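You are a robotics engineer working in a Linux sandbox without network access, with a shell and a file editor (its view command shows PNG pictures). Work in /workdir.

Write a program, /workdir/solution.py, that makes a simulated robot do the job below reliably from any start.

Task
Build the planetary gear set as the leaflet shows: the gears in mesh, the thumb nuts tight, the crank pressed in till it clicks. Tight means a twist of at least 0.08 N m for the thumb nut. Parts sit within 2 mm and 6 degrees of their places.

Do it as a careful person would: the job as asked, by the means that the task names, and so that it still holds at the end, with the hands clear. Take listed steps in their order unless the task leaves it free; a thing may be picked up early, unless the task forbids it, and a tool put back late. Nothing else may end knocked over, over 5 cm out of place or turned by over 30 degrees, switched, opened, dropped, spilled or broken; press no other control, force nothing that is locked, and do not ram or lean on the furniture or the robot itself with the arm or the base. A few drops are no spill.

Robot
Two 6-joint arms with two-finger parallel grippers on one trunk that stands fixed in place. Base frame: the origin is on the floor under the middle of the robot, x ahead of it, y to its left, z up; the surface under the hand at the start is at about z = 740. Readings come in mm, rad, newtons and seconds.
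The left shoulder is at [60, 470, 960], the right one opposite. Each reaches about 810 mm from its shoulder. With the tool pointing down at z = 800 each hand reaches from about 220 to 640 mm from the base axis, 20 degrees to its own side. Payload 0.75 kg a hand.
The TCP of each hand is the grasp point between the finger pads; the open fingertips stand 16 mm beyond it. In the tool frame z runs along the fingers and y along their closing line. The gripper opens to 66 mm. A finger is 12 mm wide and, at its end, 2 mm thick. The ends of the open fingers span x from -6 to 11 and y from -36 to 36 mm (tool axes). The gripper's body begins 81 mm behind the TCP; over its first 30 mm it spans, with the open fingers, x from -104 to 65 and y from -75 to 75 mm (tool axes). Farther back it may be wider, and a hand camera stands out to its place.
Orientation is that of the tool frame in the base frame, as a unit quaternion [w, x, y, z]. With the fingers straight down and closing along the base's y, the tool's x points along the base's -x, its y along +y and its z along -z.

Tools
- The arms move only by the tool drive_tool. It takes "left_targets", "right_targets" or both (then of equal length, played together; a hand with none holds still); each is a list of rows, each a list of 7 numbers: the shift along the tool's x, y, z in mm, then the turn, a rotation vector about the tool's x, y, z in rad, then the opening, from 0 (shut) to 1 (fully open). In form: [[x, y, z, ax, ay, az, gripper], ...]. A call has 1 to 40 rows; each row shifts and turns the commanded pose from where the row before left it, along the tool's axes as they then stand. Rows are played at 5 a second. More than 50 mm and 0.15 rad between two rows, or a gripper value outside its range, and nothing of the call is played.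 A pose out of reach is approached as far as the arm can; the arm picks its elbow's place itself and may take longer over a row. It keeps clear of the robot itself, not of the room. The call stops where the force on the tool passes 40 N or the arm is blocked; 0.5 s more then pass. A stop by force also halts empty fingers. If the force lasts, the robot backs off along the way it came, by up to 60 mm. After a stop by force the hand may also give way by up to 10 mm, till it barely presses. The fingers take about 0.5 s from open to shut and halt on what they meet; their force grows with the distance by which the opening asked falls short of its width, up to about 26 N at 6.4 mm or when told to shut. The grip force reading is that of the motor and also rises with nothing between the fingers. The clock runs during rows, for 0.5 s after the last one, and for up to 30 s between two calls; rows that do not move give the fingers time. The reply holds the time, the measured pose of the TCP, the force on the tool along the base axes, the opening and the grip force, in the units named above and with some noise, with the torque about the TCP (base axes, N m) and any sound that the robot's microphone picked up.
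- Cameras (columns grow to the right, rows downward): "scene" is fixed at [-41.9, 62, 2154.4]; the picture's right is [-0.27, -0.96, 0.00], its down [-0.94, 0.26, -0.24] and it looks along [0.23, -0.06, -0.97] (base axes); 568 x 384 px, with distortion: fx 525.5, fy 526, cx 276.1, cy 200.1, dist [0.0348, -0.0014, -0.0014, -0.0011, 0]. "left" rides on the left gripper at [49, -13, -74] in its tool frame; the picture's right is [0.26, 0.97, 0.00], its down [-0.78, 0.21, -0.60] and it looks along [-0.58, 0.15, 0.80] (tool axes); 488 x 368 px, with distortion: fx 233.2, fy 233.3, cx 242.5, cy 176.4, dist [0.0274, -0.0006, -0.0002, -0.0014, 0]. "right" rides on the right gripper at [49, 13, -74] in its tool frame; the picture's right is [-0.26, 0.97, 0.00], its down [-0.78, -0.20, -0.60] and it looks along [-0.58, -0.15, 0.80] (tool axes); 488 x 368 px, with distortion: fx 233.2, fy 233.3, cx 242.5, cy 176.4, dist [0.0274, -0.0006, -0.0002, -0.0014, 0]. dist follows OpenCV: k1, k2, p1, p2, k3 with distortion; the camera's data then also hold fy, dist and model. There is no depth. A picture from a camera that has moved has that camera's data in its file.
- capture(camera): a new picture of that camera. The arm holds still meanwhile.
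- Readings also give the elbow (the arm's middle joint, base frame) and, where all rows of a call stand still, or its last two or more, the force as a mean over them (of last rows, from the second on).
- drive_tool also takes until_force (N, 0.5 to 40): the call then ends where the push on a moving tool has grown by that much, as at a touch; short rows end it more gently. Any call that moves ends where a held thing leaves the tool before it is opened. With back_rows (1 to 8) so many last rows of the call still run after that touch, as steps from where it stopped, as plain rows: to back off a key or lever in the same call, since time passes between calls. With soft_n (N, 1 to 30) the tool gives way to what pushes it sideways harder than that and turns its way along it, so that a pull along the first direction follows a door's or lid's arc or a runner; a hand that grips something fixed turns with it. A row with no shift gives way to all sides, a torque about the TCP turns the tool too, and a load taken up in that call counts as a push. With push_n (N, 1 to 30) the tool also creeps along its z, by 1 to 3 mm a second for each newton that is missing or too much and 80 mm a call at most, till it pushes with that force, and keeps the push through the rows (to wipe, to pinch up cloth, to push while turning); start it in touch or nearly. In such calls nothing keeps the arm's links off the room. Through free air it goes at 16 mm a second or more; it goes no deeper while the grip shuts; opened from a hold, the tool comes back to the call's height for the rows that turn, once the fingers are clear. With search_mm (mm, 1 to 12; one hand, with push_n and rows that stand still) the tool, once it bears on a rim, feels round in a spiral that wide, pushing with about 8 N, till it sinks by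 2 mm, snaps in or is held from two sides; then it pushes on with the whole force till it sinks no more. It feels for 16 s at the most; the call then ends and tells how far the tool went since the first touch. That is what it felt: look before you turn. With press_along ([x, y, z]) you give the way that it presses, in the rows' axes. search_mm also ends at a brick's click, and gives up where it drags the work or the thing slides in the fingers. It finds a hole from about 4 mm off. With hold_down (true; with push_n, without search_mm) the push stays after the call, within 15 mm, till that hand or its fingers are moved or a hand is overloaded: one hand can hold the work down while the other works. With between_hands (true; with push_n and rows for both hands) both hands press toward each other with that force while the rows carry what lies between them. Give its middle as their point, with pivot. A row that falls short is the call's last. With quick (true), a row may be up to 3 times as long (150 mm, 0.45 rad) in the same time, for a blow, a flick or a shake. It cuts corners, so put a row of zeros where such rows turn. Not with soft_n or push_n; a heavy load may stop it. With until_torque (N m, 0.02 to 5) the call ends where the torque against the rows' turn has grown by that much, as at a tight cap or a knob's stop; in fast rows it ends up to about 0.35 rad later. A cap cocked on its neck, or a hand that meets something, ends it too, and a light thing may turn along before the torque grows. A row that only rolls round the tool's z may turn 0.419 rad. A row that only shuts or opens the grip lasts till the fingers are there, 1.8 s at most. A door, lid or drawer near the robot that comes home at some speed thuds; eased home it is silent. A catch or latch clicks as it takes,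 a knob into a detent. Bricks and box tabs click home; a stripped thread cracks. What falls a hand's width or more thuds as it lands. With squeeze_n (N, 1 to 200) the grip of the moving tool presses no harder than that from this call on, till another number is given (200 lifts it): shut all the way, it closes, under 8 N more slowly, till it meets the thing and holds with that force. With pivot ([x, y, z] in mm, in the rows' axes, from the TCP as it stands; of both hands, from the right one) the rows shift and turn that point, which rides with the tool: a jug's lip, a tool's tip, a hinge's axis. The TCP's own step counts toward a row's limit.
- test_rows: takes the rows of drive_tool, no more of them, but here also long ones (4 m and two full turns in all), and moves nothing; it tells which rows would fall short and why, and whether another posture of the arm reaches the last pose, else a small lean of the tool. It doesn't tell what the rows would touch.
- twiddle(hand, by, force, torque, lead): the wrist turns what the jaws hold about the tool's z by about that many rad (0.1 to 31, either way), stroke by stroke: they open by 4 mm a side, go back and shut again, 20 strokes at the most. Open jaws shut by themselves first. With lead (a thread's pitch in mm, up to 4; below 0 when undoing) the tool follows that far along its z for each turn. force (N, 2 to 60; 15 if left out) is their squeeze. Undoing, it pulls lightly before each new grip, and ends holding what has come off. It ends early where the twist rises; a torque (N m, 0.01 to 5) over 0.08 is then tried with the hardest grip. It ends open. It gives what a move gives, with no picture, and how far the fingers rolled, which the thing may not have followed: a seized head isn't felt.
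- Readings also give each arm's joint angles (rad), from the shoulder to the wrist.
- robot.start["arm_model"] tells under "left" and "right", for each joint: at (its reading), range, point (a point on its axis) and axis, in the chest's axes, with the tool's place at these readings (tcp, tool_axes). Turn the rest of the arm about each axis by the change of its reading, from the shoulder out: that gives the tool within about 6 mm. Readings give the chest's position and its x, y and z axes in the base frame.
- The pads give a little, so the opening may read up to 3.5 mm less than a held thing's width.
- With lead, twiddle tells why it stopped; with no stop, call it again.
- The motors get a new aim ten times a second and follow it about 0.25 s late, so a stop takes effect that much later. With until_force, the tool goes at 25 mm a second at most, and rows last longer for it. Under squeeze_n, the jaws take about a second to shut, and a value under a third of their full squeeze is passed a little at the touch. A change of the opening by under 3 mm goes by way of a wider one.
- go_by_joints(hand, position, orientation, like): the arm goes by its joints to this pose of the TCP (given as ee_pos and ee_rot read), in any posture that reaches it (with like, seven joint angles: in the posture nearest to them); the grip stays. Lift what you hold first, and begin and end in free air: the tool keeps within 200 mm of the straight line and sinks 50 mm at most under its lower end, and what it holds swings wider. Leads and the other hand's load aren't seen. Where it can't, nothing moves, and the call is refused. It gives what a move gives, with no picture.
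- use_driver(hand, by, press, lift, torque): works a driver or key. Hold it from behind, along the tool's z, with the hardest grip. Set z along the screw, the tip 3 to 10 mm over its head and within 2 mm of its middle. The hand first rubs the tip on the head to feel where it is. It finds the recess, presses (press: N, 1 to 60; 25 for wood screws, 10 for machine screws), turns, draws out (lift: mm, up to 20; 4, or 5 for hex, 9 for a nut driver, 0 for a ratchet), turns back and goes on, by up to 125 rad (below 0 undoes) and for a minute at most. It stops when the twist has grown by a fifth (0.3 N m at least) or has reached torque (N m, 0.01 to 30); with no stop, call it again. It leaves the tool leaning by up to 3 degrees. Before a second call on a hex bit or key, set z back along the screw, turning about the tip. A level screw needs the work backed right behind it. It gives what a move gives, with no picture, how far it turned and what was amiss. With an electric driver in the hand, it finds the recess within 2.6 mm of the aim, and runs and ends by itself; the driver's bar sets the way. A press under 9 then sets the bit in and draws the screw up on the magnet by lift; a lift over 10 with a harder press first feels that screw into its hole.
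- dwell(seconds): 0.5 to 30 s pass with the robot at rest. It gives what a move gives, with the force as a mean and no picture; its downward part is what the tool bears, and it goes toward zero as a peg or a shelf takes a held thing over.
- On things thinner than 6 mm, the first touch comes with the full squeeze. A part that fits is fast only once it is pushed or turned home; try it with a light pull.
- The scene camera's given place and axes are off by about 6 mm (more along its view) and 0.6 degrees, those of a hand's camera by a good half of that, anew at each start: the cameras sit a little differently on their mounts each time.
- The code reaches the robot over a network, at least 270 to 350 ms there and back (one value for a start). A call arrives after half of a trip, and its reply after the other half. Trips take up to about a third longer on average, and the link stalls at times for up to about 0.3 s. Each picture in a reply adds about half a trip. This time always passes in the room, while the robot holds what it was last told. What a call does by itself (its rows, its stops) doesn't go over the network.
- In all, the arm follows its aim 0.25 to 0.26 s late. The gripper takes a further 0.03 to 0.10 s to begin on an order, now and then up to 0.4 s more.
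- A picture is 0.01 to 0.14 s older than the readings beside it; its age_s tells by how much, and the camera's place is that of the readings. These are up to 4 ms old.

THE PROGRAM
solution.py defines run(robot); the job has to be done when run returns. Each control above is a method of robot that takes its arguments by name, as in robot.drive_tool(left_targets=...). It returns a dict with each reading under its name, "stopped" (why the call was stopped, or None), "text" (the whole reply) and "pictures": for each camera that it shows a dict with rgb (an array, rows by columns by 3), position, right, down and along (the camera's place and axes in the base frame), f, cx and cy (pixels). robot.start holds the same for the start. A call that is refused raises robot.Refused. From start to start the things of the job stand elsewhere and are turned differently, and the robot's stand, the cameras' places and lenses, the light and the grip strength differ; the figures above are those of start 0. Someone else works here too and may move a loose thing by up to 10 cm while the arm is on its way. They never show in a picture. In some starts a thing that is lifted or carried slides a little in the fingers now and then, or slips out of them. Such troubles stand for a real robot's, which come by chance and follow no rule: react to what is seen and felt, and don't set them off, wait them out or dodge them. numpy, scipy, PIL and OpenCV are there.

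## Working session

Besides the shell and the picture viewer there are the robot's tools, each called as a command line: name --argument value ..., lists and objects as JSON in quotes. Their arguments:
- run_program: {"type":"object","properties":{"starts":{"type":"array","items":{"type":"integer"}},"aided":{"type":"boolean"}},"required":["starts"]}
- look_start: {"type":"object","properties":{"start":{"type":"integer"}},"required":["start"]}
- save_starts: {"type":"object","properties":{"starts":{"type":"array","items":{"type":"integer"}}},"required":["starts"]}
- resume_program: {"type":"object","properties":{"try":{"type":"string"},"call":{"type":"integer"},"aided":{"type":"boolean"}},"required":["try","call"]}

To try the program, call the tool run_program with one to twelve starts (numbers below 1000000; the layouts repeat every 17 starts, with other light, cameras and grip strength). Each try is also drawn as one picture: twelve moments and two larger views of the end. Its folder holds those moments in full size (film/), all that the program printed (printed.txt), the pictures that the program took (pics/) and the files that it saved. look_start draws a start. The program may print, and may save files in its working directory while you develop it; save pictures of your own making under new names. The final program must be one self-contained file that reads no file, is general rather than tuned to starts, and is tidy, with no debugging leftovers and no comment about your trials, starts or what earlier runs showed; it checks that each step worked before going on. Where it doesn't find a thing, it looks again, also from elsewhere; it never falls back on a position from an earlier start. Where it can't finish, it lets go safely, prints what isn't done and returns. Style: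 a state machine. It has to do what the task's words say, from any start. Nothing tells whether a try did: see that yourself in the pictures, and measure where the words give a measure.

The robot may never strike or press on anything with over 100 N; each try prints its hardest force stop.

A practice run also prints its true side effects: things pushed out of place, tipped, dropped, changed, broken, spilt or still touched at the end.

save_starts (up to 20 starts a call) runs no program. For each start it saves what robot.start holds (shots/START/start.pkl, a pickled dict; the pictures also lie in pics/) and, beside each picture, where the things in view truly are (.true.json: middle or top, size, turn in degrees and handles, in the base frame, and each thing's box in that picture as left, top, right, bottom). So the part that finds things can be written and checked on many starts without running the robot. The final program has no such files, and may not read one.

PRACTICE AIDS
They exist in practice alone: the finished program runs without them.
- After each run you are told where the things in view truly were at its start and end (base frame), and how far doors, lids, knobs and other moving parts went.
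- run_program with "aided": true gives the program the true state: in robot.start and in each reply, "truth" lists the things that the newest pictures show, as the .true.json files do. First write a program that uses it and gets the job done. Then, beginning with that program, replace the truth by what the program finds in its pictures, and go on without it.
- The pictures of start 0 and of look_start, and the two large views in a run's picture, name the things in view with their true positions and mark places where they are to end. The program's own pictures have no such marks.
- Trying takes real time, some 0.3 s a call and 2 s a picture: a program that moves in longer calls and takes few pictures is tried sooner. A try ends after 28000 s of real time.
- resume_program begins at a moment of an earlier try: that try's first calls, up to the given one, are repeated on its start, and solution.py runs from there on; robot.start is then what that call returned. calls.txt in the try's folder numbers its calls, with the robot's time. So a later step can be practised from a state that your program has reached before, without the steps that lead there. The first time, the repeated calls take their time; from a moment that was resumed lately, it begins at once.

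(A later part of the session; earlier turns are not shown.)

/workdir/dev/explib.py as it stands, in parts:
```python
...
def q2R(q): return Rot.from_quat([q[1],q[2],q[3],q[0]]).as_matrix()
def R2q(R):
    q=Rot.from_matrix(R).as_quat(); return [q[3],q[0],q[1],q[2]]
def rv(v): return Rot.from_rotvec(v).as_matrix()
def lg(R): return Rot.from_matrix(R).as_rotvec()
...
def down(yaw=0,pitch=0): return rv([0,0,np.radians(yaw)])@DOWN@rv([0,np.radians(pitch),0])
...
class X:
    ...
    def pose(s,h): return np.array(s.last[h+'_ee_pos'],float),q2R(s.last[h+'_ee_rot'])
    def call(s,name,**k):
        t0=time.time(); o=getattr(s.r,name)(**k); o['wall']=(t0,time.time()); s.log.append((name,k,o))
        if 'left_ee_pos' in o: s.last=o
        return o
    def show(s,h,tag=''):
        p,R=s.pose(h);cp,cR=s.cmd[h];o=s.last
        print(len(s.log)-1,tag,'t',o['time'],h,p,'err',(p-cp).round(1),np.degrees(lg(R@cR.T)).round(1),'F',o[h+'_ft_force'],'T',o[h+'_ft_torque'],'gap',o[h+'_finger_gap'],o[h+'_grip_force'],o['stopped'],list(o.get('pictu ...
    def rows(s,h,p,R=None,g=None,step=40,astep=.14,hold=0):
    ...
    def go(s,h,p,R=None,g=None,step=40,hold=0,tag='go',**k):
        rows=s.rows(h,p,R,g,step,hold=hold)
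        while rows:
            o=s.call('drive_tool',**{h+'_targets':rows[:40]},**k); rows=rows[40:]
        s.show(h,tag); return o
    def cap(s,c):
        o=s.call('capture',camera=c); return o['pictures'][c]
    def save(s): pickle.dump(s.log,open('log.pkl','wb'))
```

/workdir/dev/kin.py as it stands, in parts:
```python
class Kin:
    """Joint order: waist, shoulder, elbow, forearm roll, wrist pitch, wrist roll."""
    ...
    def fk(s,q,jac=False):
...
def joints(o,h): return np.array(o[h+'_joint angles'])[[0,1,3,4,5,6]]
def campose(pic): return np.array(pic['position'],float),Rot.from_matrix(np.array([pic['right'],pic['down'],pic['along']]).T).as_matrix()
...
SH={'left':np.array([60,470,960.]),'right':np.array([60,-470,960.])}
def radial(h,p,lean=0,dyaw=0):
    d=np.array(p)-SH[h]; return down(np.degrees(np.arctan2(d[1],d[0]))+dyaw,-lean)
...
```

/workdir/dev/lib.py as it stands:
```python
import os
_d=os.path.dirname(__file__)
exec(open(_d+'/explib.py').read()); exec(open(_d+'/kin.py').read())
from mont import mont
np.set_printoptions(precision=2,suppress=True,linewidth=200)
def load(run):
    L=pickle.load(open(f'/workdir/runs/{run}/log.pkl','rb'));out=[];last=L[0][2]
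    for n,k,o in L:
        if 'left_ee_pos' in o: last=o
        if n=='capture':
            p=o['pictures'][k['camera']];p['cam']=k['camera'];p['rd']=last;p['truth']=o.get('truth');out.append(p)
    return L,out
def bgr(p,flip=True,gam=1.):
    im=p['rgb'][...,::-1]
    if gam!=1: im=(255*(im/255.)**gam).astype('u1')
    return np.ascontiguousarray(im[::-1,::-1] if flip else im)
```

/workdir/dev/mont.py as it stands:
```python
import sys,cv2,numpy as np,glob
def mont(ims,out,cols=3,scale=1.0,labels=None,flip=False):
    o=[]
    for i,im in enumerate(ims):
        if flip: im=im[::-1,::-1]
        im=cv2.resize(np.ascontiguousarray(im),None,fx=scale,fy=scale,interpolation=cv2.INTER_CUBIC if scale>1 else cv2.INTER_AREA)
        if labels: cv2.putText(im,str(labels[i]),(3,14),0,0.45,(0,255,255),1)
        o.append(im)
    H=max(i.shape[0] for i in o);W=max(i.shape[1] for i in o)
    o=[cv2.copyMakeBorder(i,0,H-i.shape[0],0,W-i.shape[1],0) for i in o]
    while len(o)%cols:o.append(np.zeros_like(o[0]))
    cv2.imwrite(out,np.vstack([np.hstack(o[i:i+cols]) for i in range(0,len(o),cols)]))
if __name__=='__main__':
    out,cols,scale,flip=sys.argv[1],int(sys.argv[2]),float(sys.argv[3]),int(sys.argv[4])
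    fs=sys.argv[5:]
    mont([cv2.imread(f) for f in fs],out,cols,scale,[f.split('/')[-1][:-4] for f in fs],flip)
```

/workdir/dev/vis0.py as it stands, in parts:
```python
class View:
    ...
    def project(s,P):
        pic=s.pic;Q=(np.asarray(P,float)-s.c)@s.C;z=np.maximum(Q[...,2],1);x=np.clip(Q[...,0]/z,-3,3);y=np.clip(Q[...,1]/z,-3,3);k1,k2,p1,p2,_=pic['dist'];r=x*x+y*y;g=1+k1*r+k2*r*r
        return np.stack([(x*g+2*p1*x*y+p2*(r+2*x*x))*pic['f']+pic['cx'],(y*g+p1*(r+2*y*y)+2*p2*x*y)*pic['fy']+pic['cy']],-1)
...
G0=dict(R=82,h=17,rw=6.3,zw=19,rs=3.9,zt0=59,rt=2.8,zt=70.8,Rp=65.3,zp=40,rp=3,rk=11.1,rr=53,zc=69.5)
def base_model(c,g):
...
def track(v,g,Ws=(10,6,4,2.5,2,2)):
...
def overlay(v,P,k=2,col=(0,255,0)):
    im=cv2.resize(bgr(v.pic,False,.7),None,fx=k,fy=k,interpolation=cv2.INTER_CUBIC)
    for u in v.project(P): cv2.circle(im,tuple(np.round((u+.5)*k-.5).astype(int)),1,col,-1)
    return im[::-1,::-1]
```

```bash
cd /workdir && cat > /tmp/c.py <<'EOF'
import sys; sys.path.insert(0,'dev')
from lib import *
exec(open('dev/vis0.py').read())
V=[]
for d in pickle.load(open('/tmp/V.pkl','rb')): v=View.__new__(View);v.__dict__=d;V.append(v)
g=dict(G0);keys=['R','h','rw','zw','rs','zt0','zt','Rp','zp','rp','rk','zc']
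for it in range(5):
    H=np.zeros((len(keys),)*2);b=np.zeros(len(keys));rs=[]
    for v in V:
        track(v,g,(3,2,2));idx,m,n,w=v.obs
        f=lambda g:((m-v.project(base_model(v.c,g)[0][idx,:3]))*n).sum(1)
        r=f(g);Jg=np.array([(r-f({**g,k:g[k]+.01}))*100 for k in keys]).T;P=base_model(v.c,g)[0][idx,:3]
        c,C=v.c,v.C;J=[]
        for k in range(6):
            d=np.eye(6)[k]*.01;v.c=c+d[:3];v.C=rv(d[3:]/57.3)@C;J.append((r-((m-v.project(P))*n).sum(1))*100)
        v.c,v.C=c,C;J=np.array(J).T;sw=np.sqrt(w/(1+(r/.4)**2))[:,None];J*=sw;Jg*=sw;Jg-=J@np.linalg.lstsq(J,Jg,rcond=None)[0]
        H+=Jg.T@Jg;b+=Jg.T@(r*sw[:,0]);rs.append(np.median(np.abs(r[w>.5])))
    d=np.linalg.solve(H+np.eye(len(b)),b)*1.3
    for k,x in zip(keys,d): g[k]=round(float(g[k]+x),2)
    print(np.mean(rs),np.mean([v.q for v in V]),g)
for v in V: track(v,g,(2,2))
pickle.dump([v.__dict__ for v in V],open('/tmp/V2.pkl','wb'))
ims=[]
for v in [V[i] for i in (1,33,54,95)]:
    S,ids,ok=base_model(v.c,g);ims.append(overlay(v,S[ok,:3],3)[400:,300:1200])
mont(ims,'v/a.png',2,.85)
EOF
time python3 /tmp/c.py
cat > /tmp/d.py <<'EOF'
import sys; sys.path.insert(0,'dev')
from lib import *
from scipy.optimize import least_squares
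D=pickle.load(open('/tmp/V2.pkl','rb'))
def tau(K,q):
    p,R,J=K.fk(q,True);A=J[3:].T
    w=p-200*R[:,2];sh=K.pt[1];Rq=rv(K.ax[0]*(q[0]-K.at[0]))@rv(K.ax[1]*(q[1]-K.at[1]));el=sh+Rq@(K.pt[2]-sh)
    ms=[(0.8,(sh+el)/2,1),(0.75,(el+w)/2,2),(0.7,p-110*R[:,2],5)];pts=[sh,sh,el,w,w,w]
    return np.array([sum(A[j]@np.cross(x-pts[j],[0,0,-9.8*m]) for m,x,l in ms if l>=j) for j in range(6)])/1000
for mode in ('off','grav','scale','sin'):
  print(mode)
  for s in (3,6,11,15):
    for h in SH:
        vs=[d for d in D if d['s']==s and d['pic']['cam']==h];K=Kin(vs[0]['am'][h])
        dat=[]
        for d in vs:
            q=joints(d['pic']['rd'],h);p,R=K.fk(q);c,C=campose(d['pic']);dat.append((q,R.T@(c-p),R.T@C,tau(K,q),np.linalg.cholesky(d['H']).T,d))
        def res(x,raw=False):
            o=[]
            for q,mp,mR,t,U,d in dat:
                dq=x[:6].copy()
                if mode=='grav': dq+=x[15:21]*t
                if mode=='scale': dq+=x[15:21]*q
                if mode=='sin': dq+=x[15:21]*np.sin(q)+x[21:27]*np.cos(q)
                p,R=K.fk(q+dq/57.3);c=p+R@(mp+x[6:9]);C=R@rv(x[9:12]/57.3)@mR
                RB=rv([0,0,x[14]/57.3])@d['RB'];B=d['B']+[x[12],x[13],0]
                e=np.r_[RB.T@(c-B)-d['c'],57.3*lg(RB.T@C@d['C'].T)]
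                if raw: e[:3]+=np.cross(e[3:]/57.3,np.array([0,0,60])-d['c'])
                o.append(e if raw else U@e/3)
            return np.array(o) if raw else np.r_[np.concatenate(o),x/np.r_[[3]*6,[2]*3,[.3]*3,.3,.3,.3,[3]*12]]
        r=least_squares(res,np.zeros(27))
        print(s,h[0],r.x[:6],r.x[6:12],r.x[15:21] if mode!='off' else '',r.x[21:27] if mode=='sin' else '',res(r.x,True).std(0))
EOF
python3 /tmp/d.py
```

```text
0.17962091757347154 0.7576180084942804 {'R': 81.83, 'h': 16.82, 'rw': 6.0, 'zw': 18.51, 'rs': 4.01, 'zt0': 59.05, 'rt': 2.8, 'zt': 70.58, 'Rp': 64.86, 'zp': 39.68, 'rp': 3.34, 'rk': 11.23, 'rr': 53, 'zc': 69.61}
0.10459972272786282 0.8032503706339936 {'R': 81.85, 'h': 16.65, 'rw': 5.99, 'zw': 18.38, 'rs': 4.01, 'zt0': 58.93, 'rt': 2.8, 'zt': 70.41, 'Rp': 65.1, 'zp': 39.28, 'rp': 3.49, 'rk': 11.22, 'rr': 53, 'zc': 69.6}
0.10338017305806575 0.8045432940258873 {'R': 81.85, 'h': 16.52, 'rw': 5.99, 'zw': 18.25, 'rs': 4.01, 'zt0': 58.79, 'rt': 2.8, 'zt': 70.25, 'Rp': 65.41, 'zp': 39.0, 'rp': 3.7, 'rk': 11.22, 'rr': 53, 'zc': 69.52}
0.10332914840725364 0.8089238467759484 {'R': 81.85, 'h': 16.37, 'rw': 5.99, 'zw': 18.1, 'rs': 4.0, 'zt0': 58.65, 'rt': 2.8, 'zt': 70.09, 'Rp': 65.55, 'zp': 38.83, 'rp': 3.81, 'rk': 11.22, 'rr': 53, 'zc': 69.41}
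0.10388421341929599 0.8099802699296917 {'R': 81.85, 'h': 16.23, 'rw': 5.99, 'zw': 17.96, 'rs': 4.0, 'zt0': 58.51, 'rt': 2.8, 'zt': 69.94, 'Rp': 65.56, 'zp': 38.7, 'rp': 3.82, 'rk': 11.22, 'rr': 53, 'zc': 69.27}
off
3 l [-1.22 -0.38  0.75  2.74 -0.3   0.96] [-3.32  2.2   4.24 -0.05  0.01 -0.06]   [0.17 0.17 0.17 0.1  0.1  0.06]
3 r [-1.19 -0.17  0.06  0.89  2.12 -2.67] [ 3.09  0.77  2.74 -0.4  -0.01 -0.03]   [0.23 0.3  0.26 0.09 0.14 0.04]
6 l [ 1.16 -0.25  0.53 -2.32 -1.5   5.34] [ 1.87  0.69 -0.22  0.08 -0.02 -0.12]   [0.18 0.14 0.08 0.04 0.03 0.03]
6 r [ 0.19 -0.11  0.22  0.02 -0.56  0.67] [-3.57 -3.34  5.21 -0.07  0.    0.08]   [0.2  0.14 0.22 0.05 0.04 0.03]
11 l [ 0.12 -0.23  0.27  0.56 -1.   -2.36] [-0.44  1.73  1.3  -0.43 -0.62  0.01]   [0.23 0.32 0.18 0.06 0.08 0.04]
11 r [-0.15  0.2  -0.08 -0.65  0.76  3.26] [ 2.06  0.54 -3.75  0.22  0.07  0.02]   [0.18 0.19 0.26 0.1  0.12 0.06]
15 l [ 1.29  0.55 -0.72 -2.36 -0.73 -1.58] [-1.68  0.21  2.33 -0.31 -0.37  0.05]   [0.18 0.2  0.2  0.1  0.07 0.08]
15 r [-0.11  0.09 -0.1  -0.49  0.9  -2.51] [-0.1  -2.48 -0.6  -0.09  0.    0.02]   [0.08 0.12 0.19 0.04 0.05 0.03]
grav
3 l [-1.22 -0.3   0.28  2.74 -0.25  0.93] [-3.11  2.23  3.17 -0.05 -0.08 -0.06] [ 0.    0.01  0.14 -0.38 -0.37 -0.  ]  [0.16 0.13 0.17 0.09 0.11 0.06]
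3 r [-1.19  1.05 -0.93  0.9   2.23 -2.68] [ 2.7   0.72  0.5  -0.4   0.1  -0.04] [ 0.   -0.09  0.11 -1.1   0.3   0.01]  [0.18 0.25 0.2  0.13 0.19 0.05]
6 l [ 1.17 -0.88  1.07 -2.33 -1.47  5.36] [ 2.15  0.73  0.81  0.09 -0.1  -0.11] [-0.    0.06 -0.12  0.69  0.03  0.  ]  [0.13 0.11 0.1  0.08 0.04 0.04]
6 r [ 0.19 -0.86  1.11  0.02 -0.62  0.66] [-3.4  -3.28  4.92 -0.05 -0.05  0.09] [ 0.    0.09 -0.22 -0.08 -0.38 -0.01]  [0.2  0.14 0.14 0.08 0.08 0.03]
11 l [ 0.14 -0.98  1.17  0.54 -0.99 -2.37] [-0.01  1.8   1.82 -0.41 -0.76  0.  ] [-0.    0.07 -0.19  0.52 -0.7  -0.01]  [0.17 0.17 0.16 0.14 0.12 0.04]
11 r [-0.16  0.94 -0.41 -0.64  0.98  3.25] [ 2.06  0.56 -3.67  0.22  0.06  0.03] [-0.   -0.06 -0.03  0.12  0.41  0.01]  [0.23 0.18 0.27 0.11 0.13 0.1 ]
15 l [ 1.3  -0.26  0.32 -2.37 -0.76 -1.55] [-1.44  0.22  2.86 -0.32 -0.47  0.04] [ 0.    0.08 -0.24  0.43 -0.49 -0.  ]  [0.14 0.17 0.15 0.14 0.08 0.07]
15 r [-0.11  1.01 -1.07 -0.48  0.98 -2.51] [-0.26 -2.5  -1.39 -0.09  0.04  0.01] [ 0.   -0.09  0.22 -0.38 -0.11  0.01]  [0.07 0.13 0.17 0.06 0.03 0.03]
scale
3 l [-0.94 -0.07  0.98  2.74 -0.55  0.93] [-3.18  2.22  2.61 -0.05 -0.06 -0.06] [-0.3  -0.18 -0.18  0.2   0.12  0.03]  [0.15 0.12 0.17 0.1  0.11 0.07]
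3 r [-0.34  0.84 -1.11  0.92  2.25 -2.71] [ 2.79  0.8  -0.95 -0.39  0.06 -0.03] [-0.86 -0.14  0.15  0.24  0.11 -0.13]  [0.13 0.17 0.18 0.1  0.16 0.12]
6 l [ 0.9  -0.65  0.86 -2.32 -1.3   5.37] [ 2.11  0.69  1.43  0.08 -0.09 -0.11] [ 0.29  0.12 -0.07 -0.29 -0.14 -0.12]  [0.13 0.1  0.09 0.07 0.03 0.07]
6 r [ 0.11 -0.38  0.62  0.01 -1.03  0.66] [-3.57 -3.32  4.91 -0.06 -0.01  0.08] [ 0.09  0.15 -0.    0.21  0.19 -0.  ]  [0.18 0.14 0.12 0.08 0.08 0.08]
11 l [-0.19 -0.83  0.72  0.54 -1.5  -2.37] [-0.26  1.77  2.26 -0.41 -0.7   0.  ] [0.39 0.31 0.09 0.05 0.27 0.1 ]  [0.14 0.18 0.14 0.14 0.09 0.11]
11 r [ 0.24  0.21 -1.23 -0.65  0.98  3.22] [ 2.13  0.5  -4.17  0.2   0.08  0.03] [-0.42  0.43  0.5  -0.24  0.17  0.06]  [0.2  0.13 0.17 0.11 0.13 0.16]
15 l [ 1.   -0.11 -0.41 -2.36 -1.14 -1.57] [-1.64  0.2   3.34 -0.32 -0.42  0.04] [0.34 0.42 0.16 0.02 0.23 0.14]  [0.15 0.13 0.16 0.13 0.08 0.08]
15 r [ 0.14  0.3  -0.81 -0.48  1.01 -2.5 ] [-0.08 -2.49 -1.54 -0.09  0.    0.01] [-0.27  0.16  0.22 -0.01  0.1   0.05]  [0.06 0.11 0.11 0.05 0.04 0.07]
sin
3 l [-0.06 -0.16  0.57  2.23 -0.31  0.88] [-3.13  2.21  2.54 -0.05 -0.08 -0.05] [-1.1  -0.08  0.12  0.21  0.01  0.04] [-0.45  0.06  0.16  0.52 -0.18  0.08] [0.14 0.13 0.16 0.1  0.12 0.08]
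3 r [-0.71  0.02 -1.03  0.48  2.57 -2.34] [ 2.89  0.8  -0.92 -0.38  0.03 -0.03] [-0.88  0.46  0.11  0.23 -0.1  -0.16] [ 0.46  0.58 -0.14  0.46 -0.17 -0.4 ] [0.12 0.14 0.18 0.09 0.15 0.18]
6 l [ 0.55 -0.05  0.64 -2.7  -1.23  5.56] [ 2.09  0.68  1.41  0.08 -0.09 -0.1 ] [ 0.62 -0.32  0.15 -0.28 -0.34 -0.18] [ 0.19 -0.43  0.22  0.38 -0.01 -0.18] [0.11 0.1  0.12 0.06 0.04 0.1 ]
6 r [-0.09 -0.01  0.84  0.19 -0.91  0.72] [-3.6  -3.32  4.96 -0.06 -0.    0.08] [ 0.26 -0.19 -0.19  0.2   0.07 -0.02] [ 0.13 -0.24  0.05 -0.18 -0.1  -0.06] [0.18 0.15 0.13 0.08 0.07 0.09]
11 l [-0.04 -0.36  1.75  0.71 -1.91 -2.38] [-0.45  1.76  2.57 -0.42 -0.64  0.01] [ 0.36 -0.31 -0.7   0.07  0.54  0.07] [-0.15 -0.28 -0.11 -0.16  0.12  0.01] [0.13 0.17 0.21 0.12 0.08 0.12]
11 r [-0.83  0.47  0.11 -0.2   0.96  3.25] [ 2.04  0.4  -4.18  0.18  0.09  0.03] [ 0.26  0.33 -0.36 -0.29  0.19  0.03] [ 0.8  -0.29 -0.82 -0.48 -0.1  -0.08] [0.17 0.12 0.13 0.11 0.12 0.14]
15 l [ 0.31 -0.02  0.4  -2.16 -1.28 -1.36] [-1.76  0.18  3.49 -0.33 -0.38  0.04] [ 0.95  0.17 -0.44  0.04  0.27  0.11] [ 0.39 -0.01 -0.11 -0.2   0.01 -0.24] [0.14 0.13 0.2  0.12 0.07 0.08]
15 r [ 0.02  0.26 -0.57 -0.67  0.96 -2.49] [-0.1  -2.48 -1.57 -0.09  0.01  0.01] [-0.25  0.23  0.12  0.02  0.22  0.07] [ 0.11  0.02 -0.25  0.2  -0.06 -0.01] [0.06 0.1  0.13 0.05 0.04 0.07]
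real	0m17.233s
user	0m16.910s
sys	0m0.536s
```

View /workdir/v/a.png

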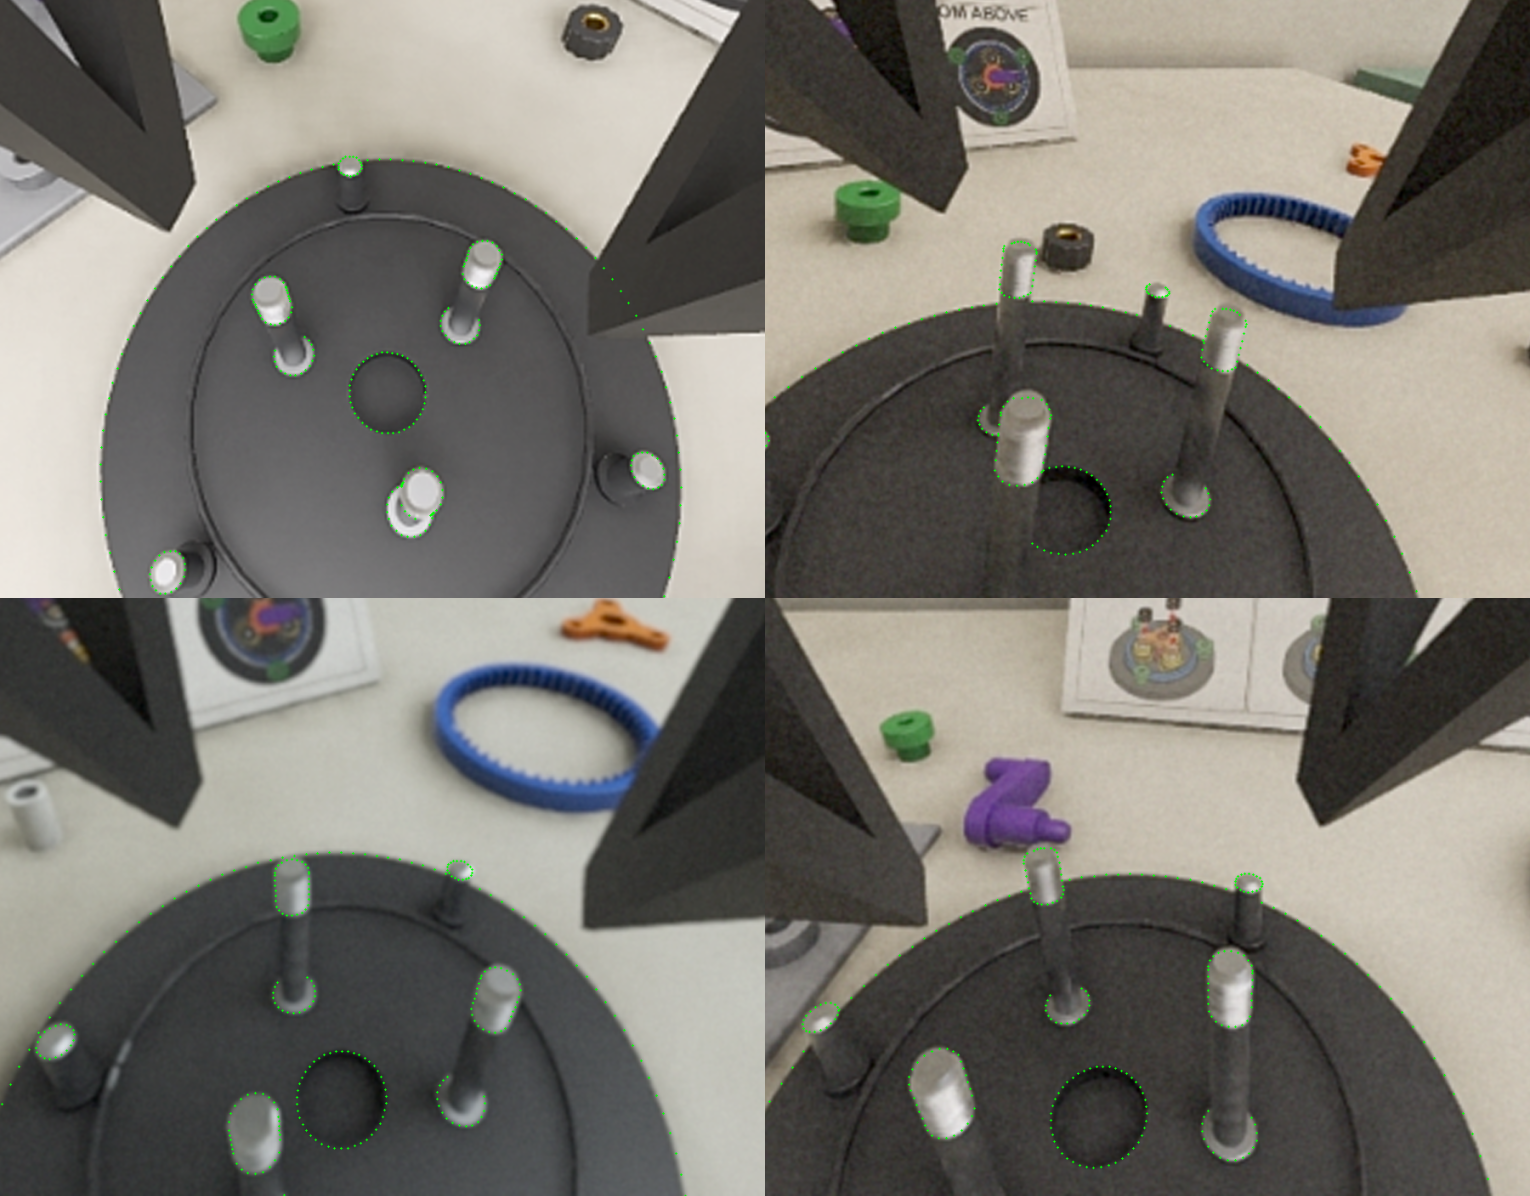

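```bash
cd /workdir
cat > src/10_geom.py <<'EOF'
UPPER, FORE, HAND = np.hypot(300.0, 60.0), 300.0, 200.0
CROOK = np.arctan2(60.0, 300.0)
SHOULDER = {"left": np.array([60.0, 470.0, 960.0]), "right": np.array([60.0, -470.0, 960.0])}
UP = np.array([0.0, 0.0, 1.0])
DOWN = np.diag([-1.0, 1.0, -1.0])
DEG = np.pi / 180
TABLE = 740.0


# ---------------------------------------------------------------- geometry

def rot(vector):
    return cv2.Rodrigues(np.asarray(vector, float))[0]


def rot_log(R):
    return Rotation.from_matrix(R).as_rotvec()


def rot_x(a):
    c, s = math.cos(a), math.sin(a)
    return np.array([[1, 0, 0], [0, c, -s], [0, s, c]])


def rot_y(a):
    c, s = math.cos(a), math.sin(a)
    return np.array([[c, 0, s], [0, 1, 0], [-s, 0, c]])


def rot_z(a):
    c, s = math.cos(a), math.sin(a)
    return np.array([[c, -s, 0], [s, c, 0], [0, 0, 1]])


def wrap(a, period=2 * np.pi):
    return (a + period / 2) % period - period / 2


def norm(v):
    return np.linalg.norm(v, axis=-1)


def unit(v):
    v = np.asarray(v, float)
    return v / (norm(v)[..., None] + 1e-12)


def heading(v):
    return math.atan2(v[1], v[0])


def polar(r, a, z=0.0):
    return np.stack(np.broadcast_arrays(r * np.cos(a), r * np.sin(a), z), -1)


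def tool_axes(yaw, lean=0.0):
    """Fingers down and closing level, their tips leaning by `lean` toward `yaw`."""
    return rot_z(yaw) @ DOWN @ rot_y(-lean)


class Pose:
    def __init__(self, p=(0, 0, 0), R=None):
        self.p = np.array(p, float)
        self.R = np.eye(3) if R is None else R

    def __matmul__(self, other):
        return Pose(self.p + self.R @ other.p, self.R @ other.R)

    def __call__(self, points):
        return np.asarray(points, float) @ self.R.T + self.p

    def inv(self):
        return Pose(-self.R.T @ self.p, self.R.T)

    def moved(self, shift):
        return Pose(self.p + shift, self.R)

    def turned(self, R, about):
        return Pose(about + R @ (self.p - about), R @ self.R)

    def toward(self, other, share):
        return Pose(self.p + share * (other.p - self.p), self.R @ rot(share * rot_log(self.R.T @ other.R)))


def forward(side, q):
    """Tool pose for the angles of waist, shoulder, elbow, forearm, wrist and hand."""
    pitch = q[1] + q[2] - np.pi / 2
    out = UPPER * math.sin(q[1] + CROOK) + FORE * math.cos(pitch)
    rise = UPPER * math.cos(q[1] + CROOK) - FORE * math.sin(pitch)
    R = rot_z(q[0]) @ rot_y(pitch) @ rot_x(q[3]) @ rot_y(q[4]) @ rot_x(q[5]) @ rot_y(np.pi / 2)
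    wrist = SHOULDER[side] + [out * math.cos(q[0]), out * math.sin(q[0]), rise]
    return Pose(wrist + HAND * R[:, 2], R)


def inverse(side, pose):
    """Joint angles (elbow up, wrist bent down) that come nearest to a tool pose."""
    d = pose.p - HAND * pose.R[:, 2] - SHOULDER[side]
    span = min(max(math.sqrt(d @ d), 10.0), UPPER + FORE - 1e-6)
    waist = heading(d)
    slope = math.atan2(d[2], math.hypot(d[0], d[1]))
    shoulder = np.pi / 2 - slope - math.acos((UPPER ** 2 + span ** 2 - FORE ** 2) / (2 * UPPER * span)) - CROOK
    pitch = math.acos((FORE ** 2 + span ** 2 - UPPER ** 2) / (2 * FORE * span)) - slope
    W = rot_y(-pitch) @ rot_z(-waist) @ pose.R @ rot_y(-np.pi / 2)
    return np.array([waist, shoulder, pitch + np.pi / 2 - shoulder, math.atan2(W[1, 0], -W[2, 0]),
                     math.acos(min(1.0, max(-1.0, W[0, 0]))), math.atan2(W[0, 1], W[0, 2])])
EOF
cat > src/00_head.py <<'EOF'
import math

import cv2
import numpy as np
from scipy.optimize import least_squares
from scipy.spatial.transform import Rotation

EOF
cat >> dev/lib.py <<'EOF'
exec(open(_d+'/../src/00_head.py').read()); exec(open(_d+'/../src/10_geom.py').read())
SG={'left':np.array([-1,1,1,-1,1,-1]),'right':np.ones(6)}
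EOF
cat > /tmp/a.py <<'EOF'
import sys; sys.path.insert(0,'dev')
from lib import *
for h in SH:
  for s in (3,6,11,15):
    L,P=load(f'005_start{s}');E=[];M=[]
    for p in P:
        if p['cam']!=h: continue
        o=p['rd'];q=joints(o,h)*SG[h];T=forward(h,q);E.append(np.r_[T.p-o[h+'_ee_pos'],1000*lg(T.R.T@q2R(o[h+'_ee_rot'])),np.abs(inverse(h,T)-q).max()])
        c,C=campose(p);M.append(np.r_[T.R.T@(c-o[h+'_ee_pos']),1000*lg(T.R.T@C)])
    print(np.mean(E,0),np.std(E,0),np.mean(M,0),np.std(M,0))
EOF
python3 /tmp/a.py
cat > dev/e4.py <<'EOF'
SG={'left':np.array([-1,1,1,-1,1,-1]),'right':np.ones(6)}
OFF={388:{'left':[-1.22,-0.38,0.75,2.74,-0.3,0.96],'right':[-1.19,-0.17,0.06,0.89,2.12,-2.67]},414:{'left':[1.16,-0.25,0.53,-2.32,-1.5,5.34],'right':[0.19,-0.11,0.22,0.02,-0.56,0.67]}}
def run(robot):
    x=X(robot); show=x.show; x.show=lambda *a:None
    try:
        t=robot.start['truth'][0];B=np.array(t['centre']);B[2]=740;key=int(B[0])
        def tg(h,p,R,**k):
            T=forward(h,inverse(h,Pose(p,R))-np.radians(OFF[key][h])*SG[h]);return x.go(h,T.p,T.R,**k)
        if key==388:
            tg('right',[330,-120,900],down(90))
            for p,R,ys in (([340,20,960],down(-90,-40),(90,45,0,-45,-90)),):
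                tg('left',p,R)
                for g in (1,.2):
                    for y in ys: tg('right',[330,-120,900],down(y+90),g=g,hold=1);x.cap('left')
                    ys=ys[::-1]
            tg('left',[330,170,1030],down(-90,-40))
            for y in (90,0): tg('right',[330,-120,900],down(y),g=1,hold=1);x.cap('left')
            tg('right',[330,-400,950],down(0))
            for p,R in (([500,320,900],down(-20)),([470,330,830],down(-20,20)),([500,320,815],down(-20)),([440,340,790],down(-20,-35)),([450,270,850],down(-20)),([450,270,830],down(60))): tg('left',p,R);x.cap('left')
        elif key==414:
            h='right';s=B+polar(30,np.radians(t['yaw']+90+240),0);R=radial(h,s,10)
            tg('left',[300,400,950],down(0))
            tg(h,s+[0,0,130],R,g=.4);tg(h,s+[0,0,66],R,step=15);x.cap(h);tg(h,s+[0,0,66],R,g=0,hold=3);show(h,'grip')
            for i in range(1,8): tg(h,s+[-10*i,-3*i,66],R,step=5);show(h,'drag')
            x.cap(h);tg(h,s+[-70,-21,66],R,g=.5,hold=2);tg(h,s+[-70,-21,150],R);x.cap(h)
        else:
            rng=np.random.default_rng(key)
            for h in SH:
                s=np.sign(SH[h][1]);p=[330,s*300,950];R=radial(h,p)
                x.call('go_by_joints',hand=h,position=p,orientation=R2q(R));x.cmd[h]=(np.array(p,float),R);show(h,'joints')
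            for r,z,lean,dy in ((250,860,0,0),(350,860,0,60),(450,860,0,-60),(530,860,0,0),(580,860,0,90),(600,860,20,0),(500,860,20,30)):
                q0={}
                for h in SH:
                    p=SH[h]+polar(r,-np.sign(SH[h][1])*.25);p[2]=z;q0[h]=inverse(h,Pose(p,radial(h,p,lean,dy)))
                rr={h:x.rows(h,forward(h,q0[h]).p,forward(h,q0[h]).R) for h in SH};n=max(map(len,rr.values()))
                x.call('drive_tool',**{h+'_targets':rr[h]+[[0]*6+[1]]*(n-len(rr[h])) for h in SH})
                cur=0;dv=np.array([1,1,-1.5,1,1,1])*.001
                for a in (30,34,-30,-34,0):
                    k={}
                    for h in SH:
                        k[h+'_targets']=[]
                        for f in (.5,.85,1):
                            T=forward(h,q0[h]+dv*(cur+f*(a-cur)));k[h+'_targets']+=x.rows(h,T.p,T.R)
                    cur=a;x.call('drive_tool',**k)
                x.call('dwell',seconds=.5)
    finally: x.save()
EOF
cat src/00_head.py src/10_geom.py dev/explib.py dev/kin.py dev/e4.py > solution.py
```

```text
[ 0.23 -0.3  -0.46 -0.08 -0.76 -0.57  0.  ] [0.27 0.28 0.43 1.14 1.09 0.92 0.  ] [  48.5   -12.87  -73.96 -546.21 -419.17 1264.53] [0.47 0.42 0.35 2.24 1.65 2.1 ]
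[ 0.19 -0.2  -0.5  -0.21 -0.87 -1.08  0.  ] [0.39 0.33 0.3  1.03 0.93 1.11 0.  ] [  48.6   -12.9   -74.09 -543.79 -419.38 1263.41] [0.41 0.4  0.42 3.61 1.54 1.57]
[ 0.24 -0.26 -0.37 -0.03 -0.41 -0.63  0.  ] [0.22 0.27 0.38 1.04 1.04 1.12 0.  ] [  48.49  -12.92  -74.04 -543.86 -419.4  1262.77] [0.41 0.37 0.4  3.14 2.33 1.61]
[ 0.33 -0.09 -0.4   0.24 -1.03 -0.28  0.  ] [0.31 0.29 0.36 1.18 0.91 1.29 0.  ] [  48.54  -12.82  -74.11 -544.53 -420.23 1262.14] [0.51 0.4  0.25 2.77 1.97 1.64]
[ 0.25  0.23 -0.46 -0.07 -0.66  1.32  0.  ] [0.25 0.33 0.5  1.14 1.13 1.1  0.  ] [  48.18   13.35  -74.14 -448.84 -585.28 1760.27] [0.39 0.45 0.26 2.17 2.13 1.85]
[ 0.24  0.41 -0.34  0.18 -0.2   0.94  0.  ] [0.32 0.17 0.52 1.12 1.15 1.21 0.  ] [  47.78   12.96  -74.17 -446.87 -583.27 1760.43] [0.49 0.56 0.41 3.53 2.65 2.03]
[ 0.22  0.1  -0.69 -0.73 -1.08  1.33  0.  ] [0.25 0.28 0.38 1.08 1.29 0.8  0.  ] [  47.98   12.53  -74.18 -448.55 -583.56 1760.32] [0.5  0.52 0.66 2.46 3.34 2.35]
[ 0.29  0.22 -0.45  0.43 -0.72  0.79  0.  ] [0.28 0.29 0.39 1.11 1.28 1.18 0.  ] [  48.09   12.66  -74.05 -447.86 -583.88 1759.18] [0.47 0.4  0.43 2.71 2.42 1.74]
```

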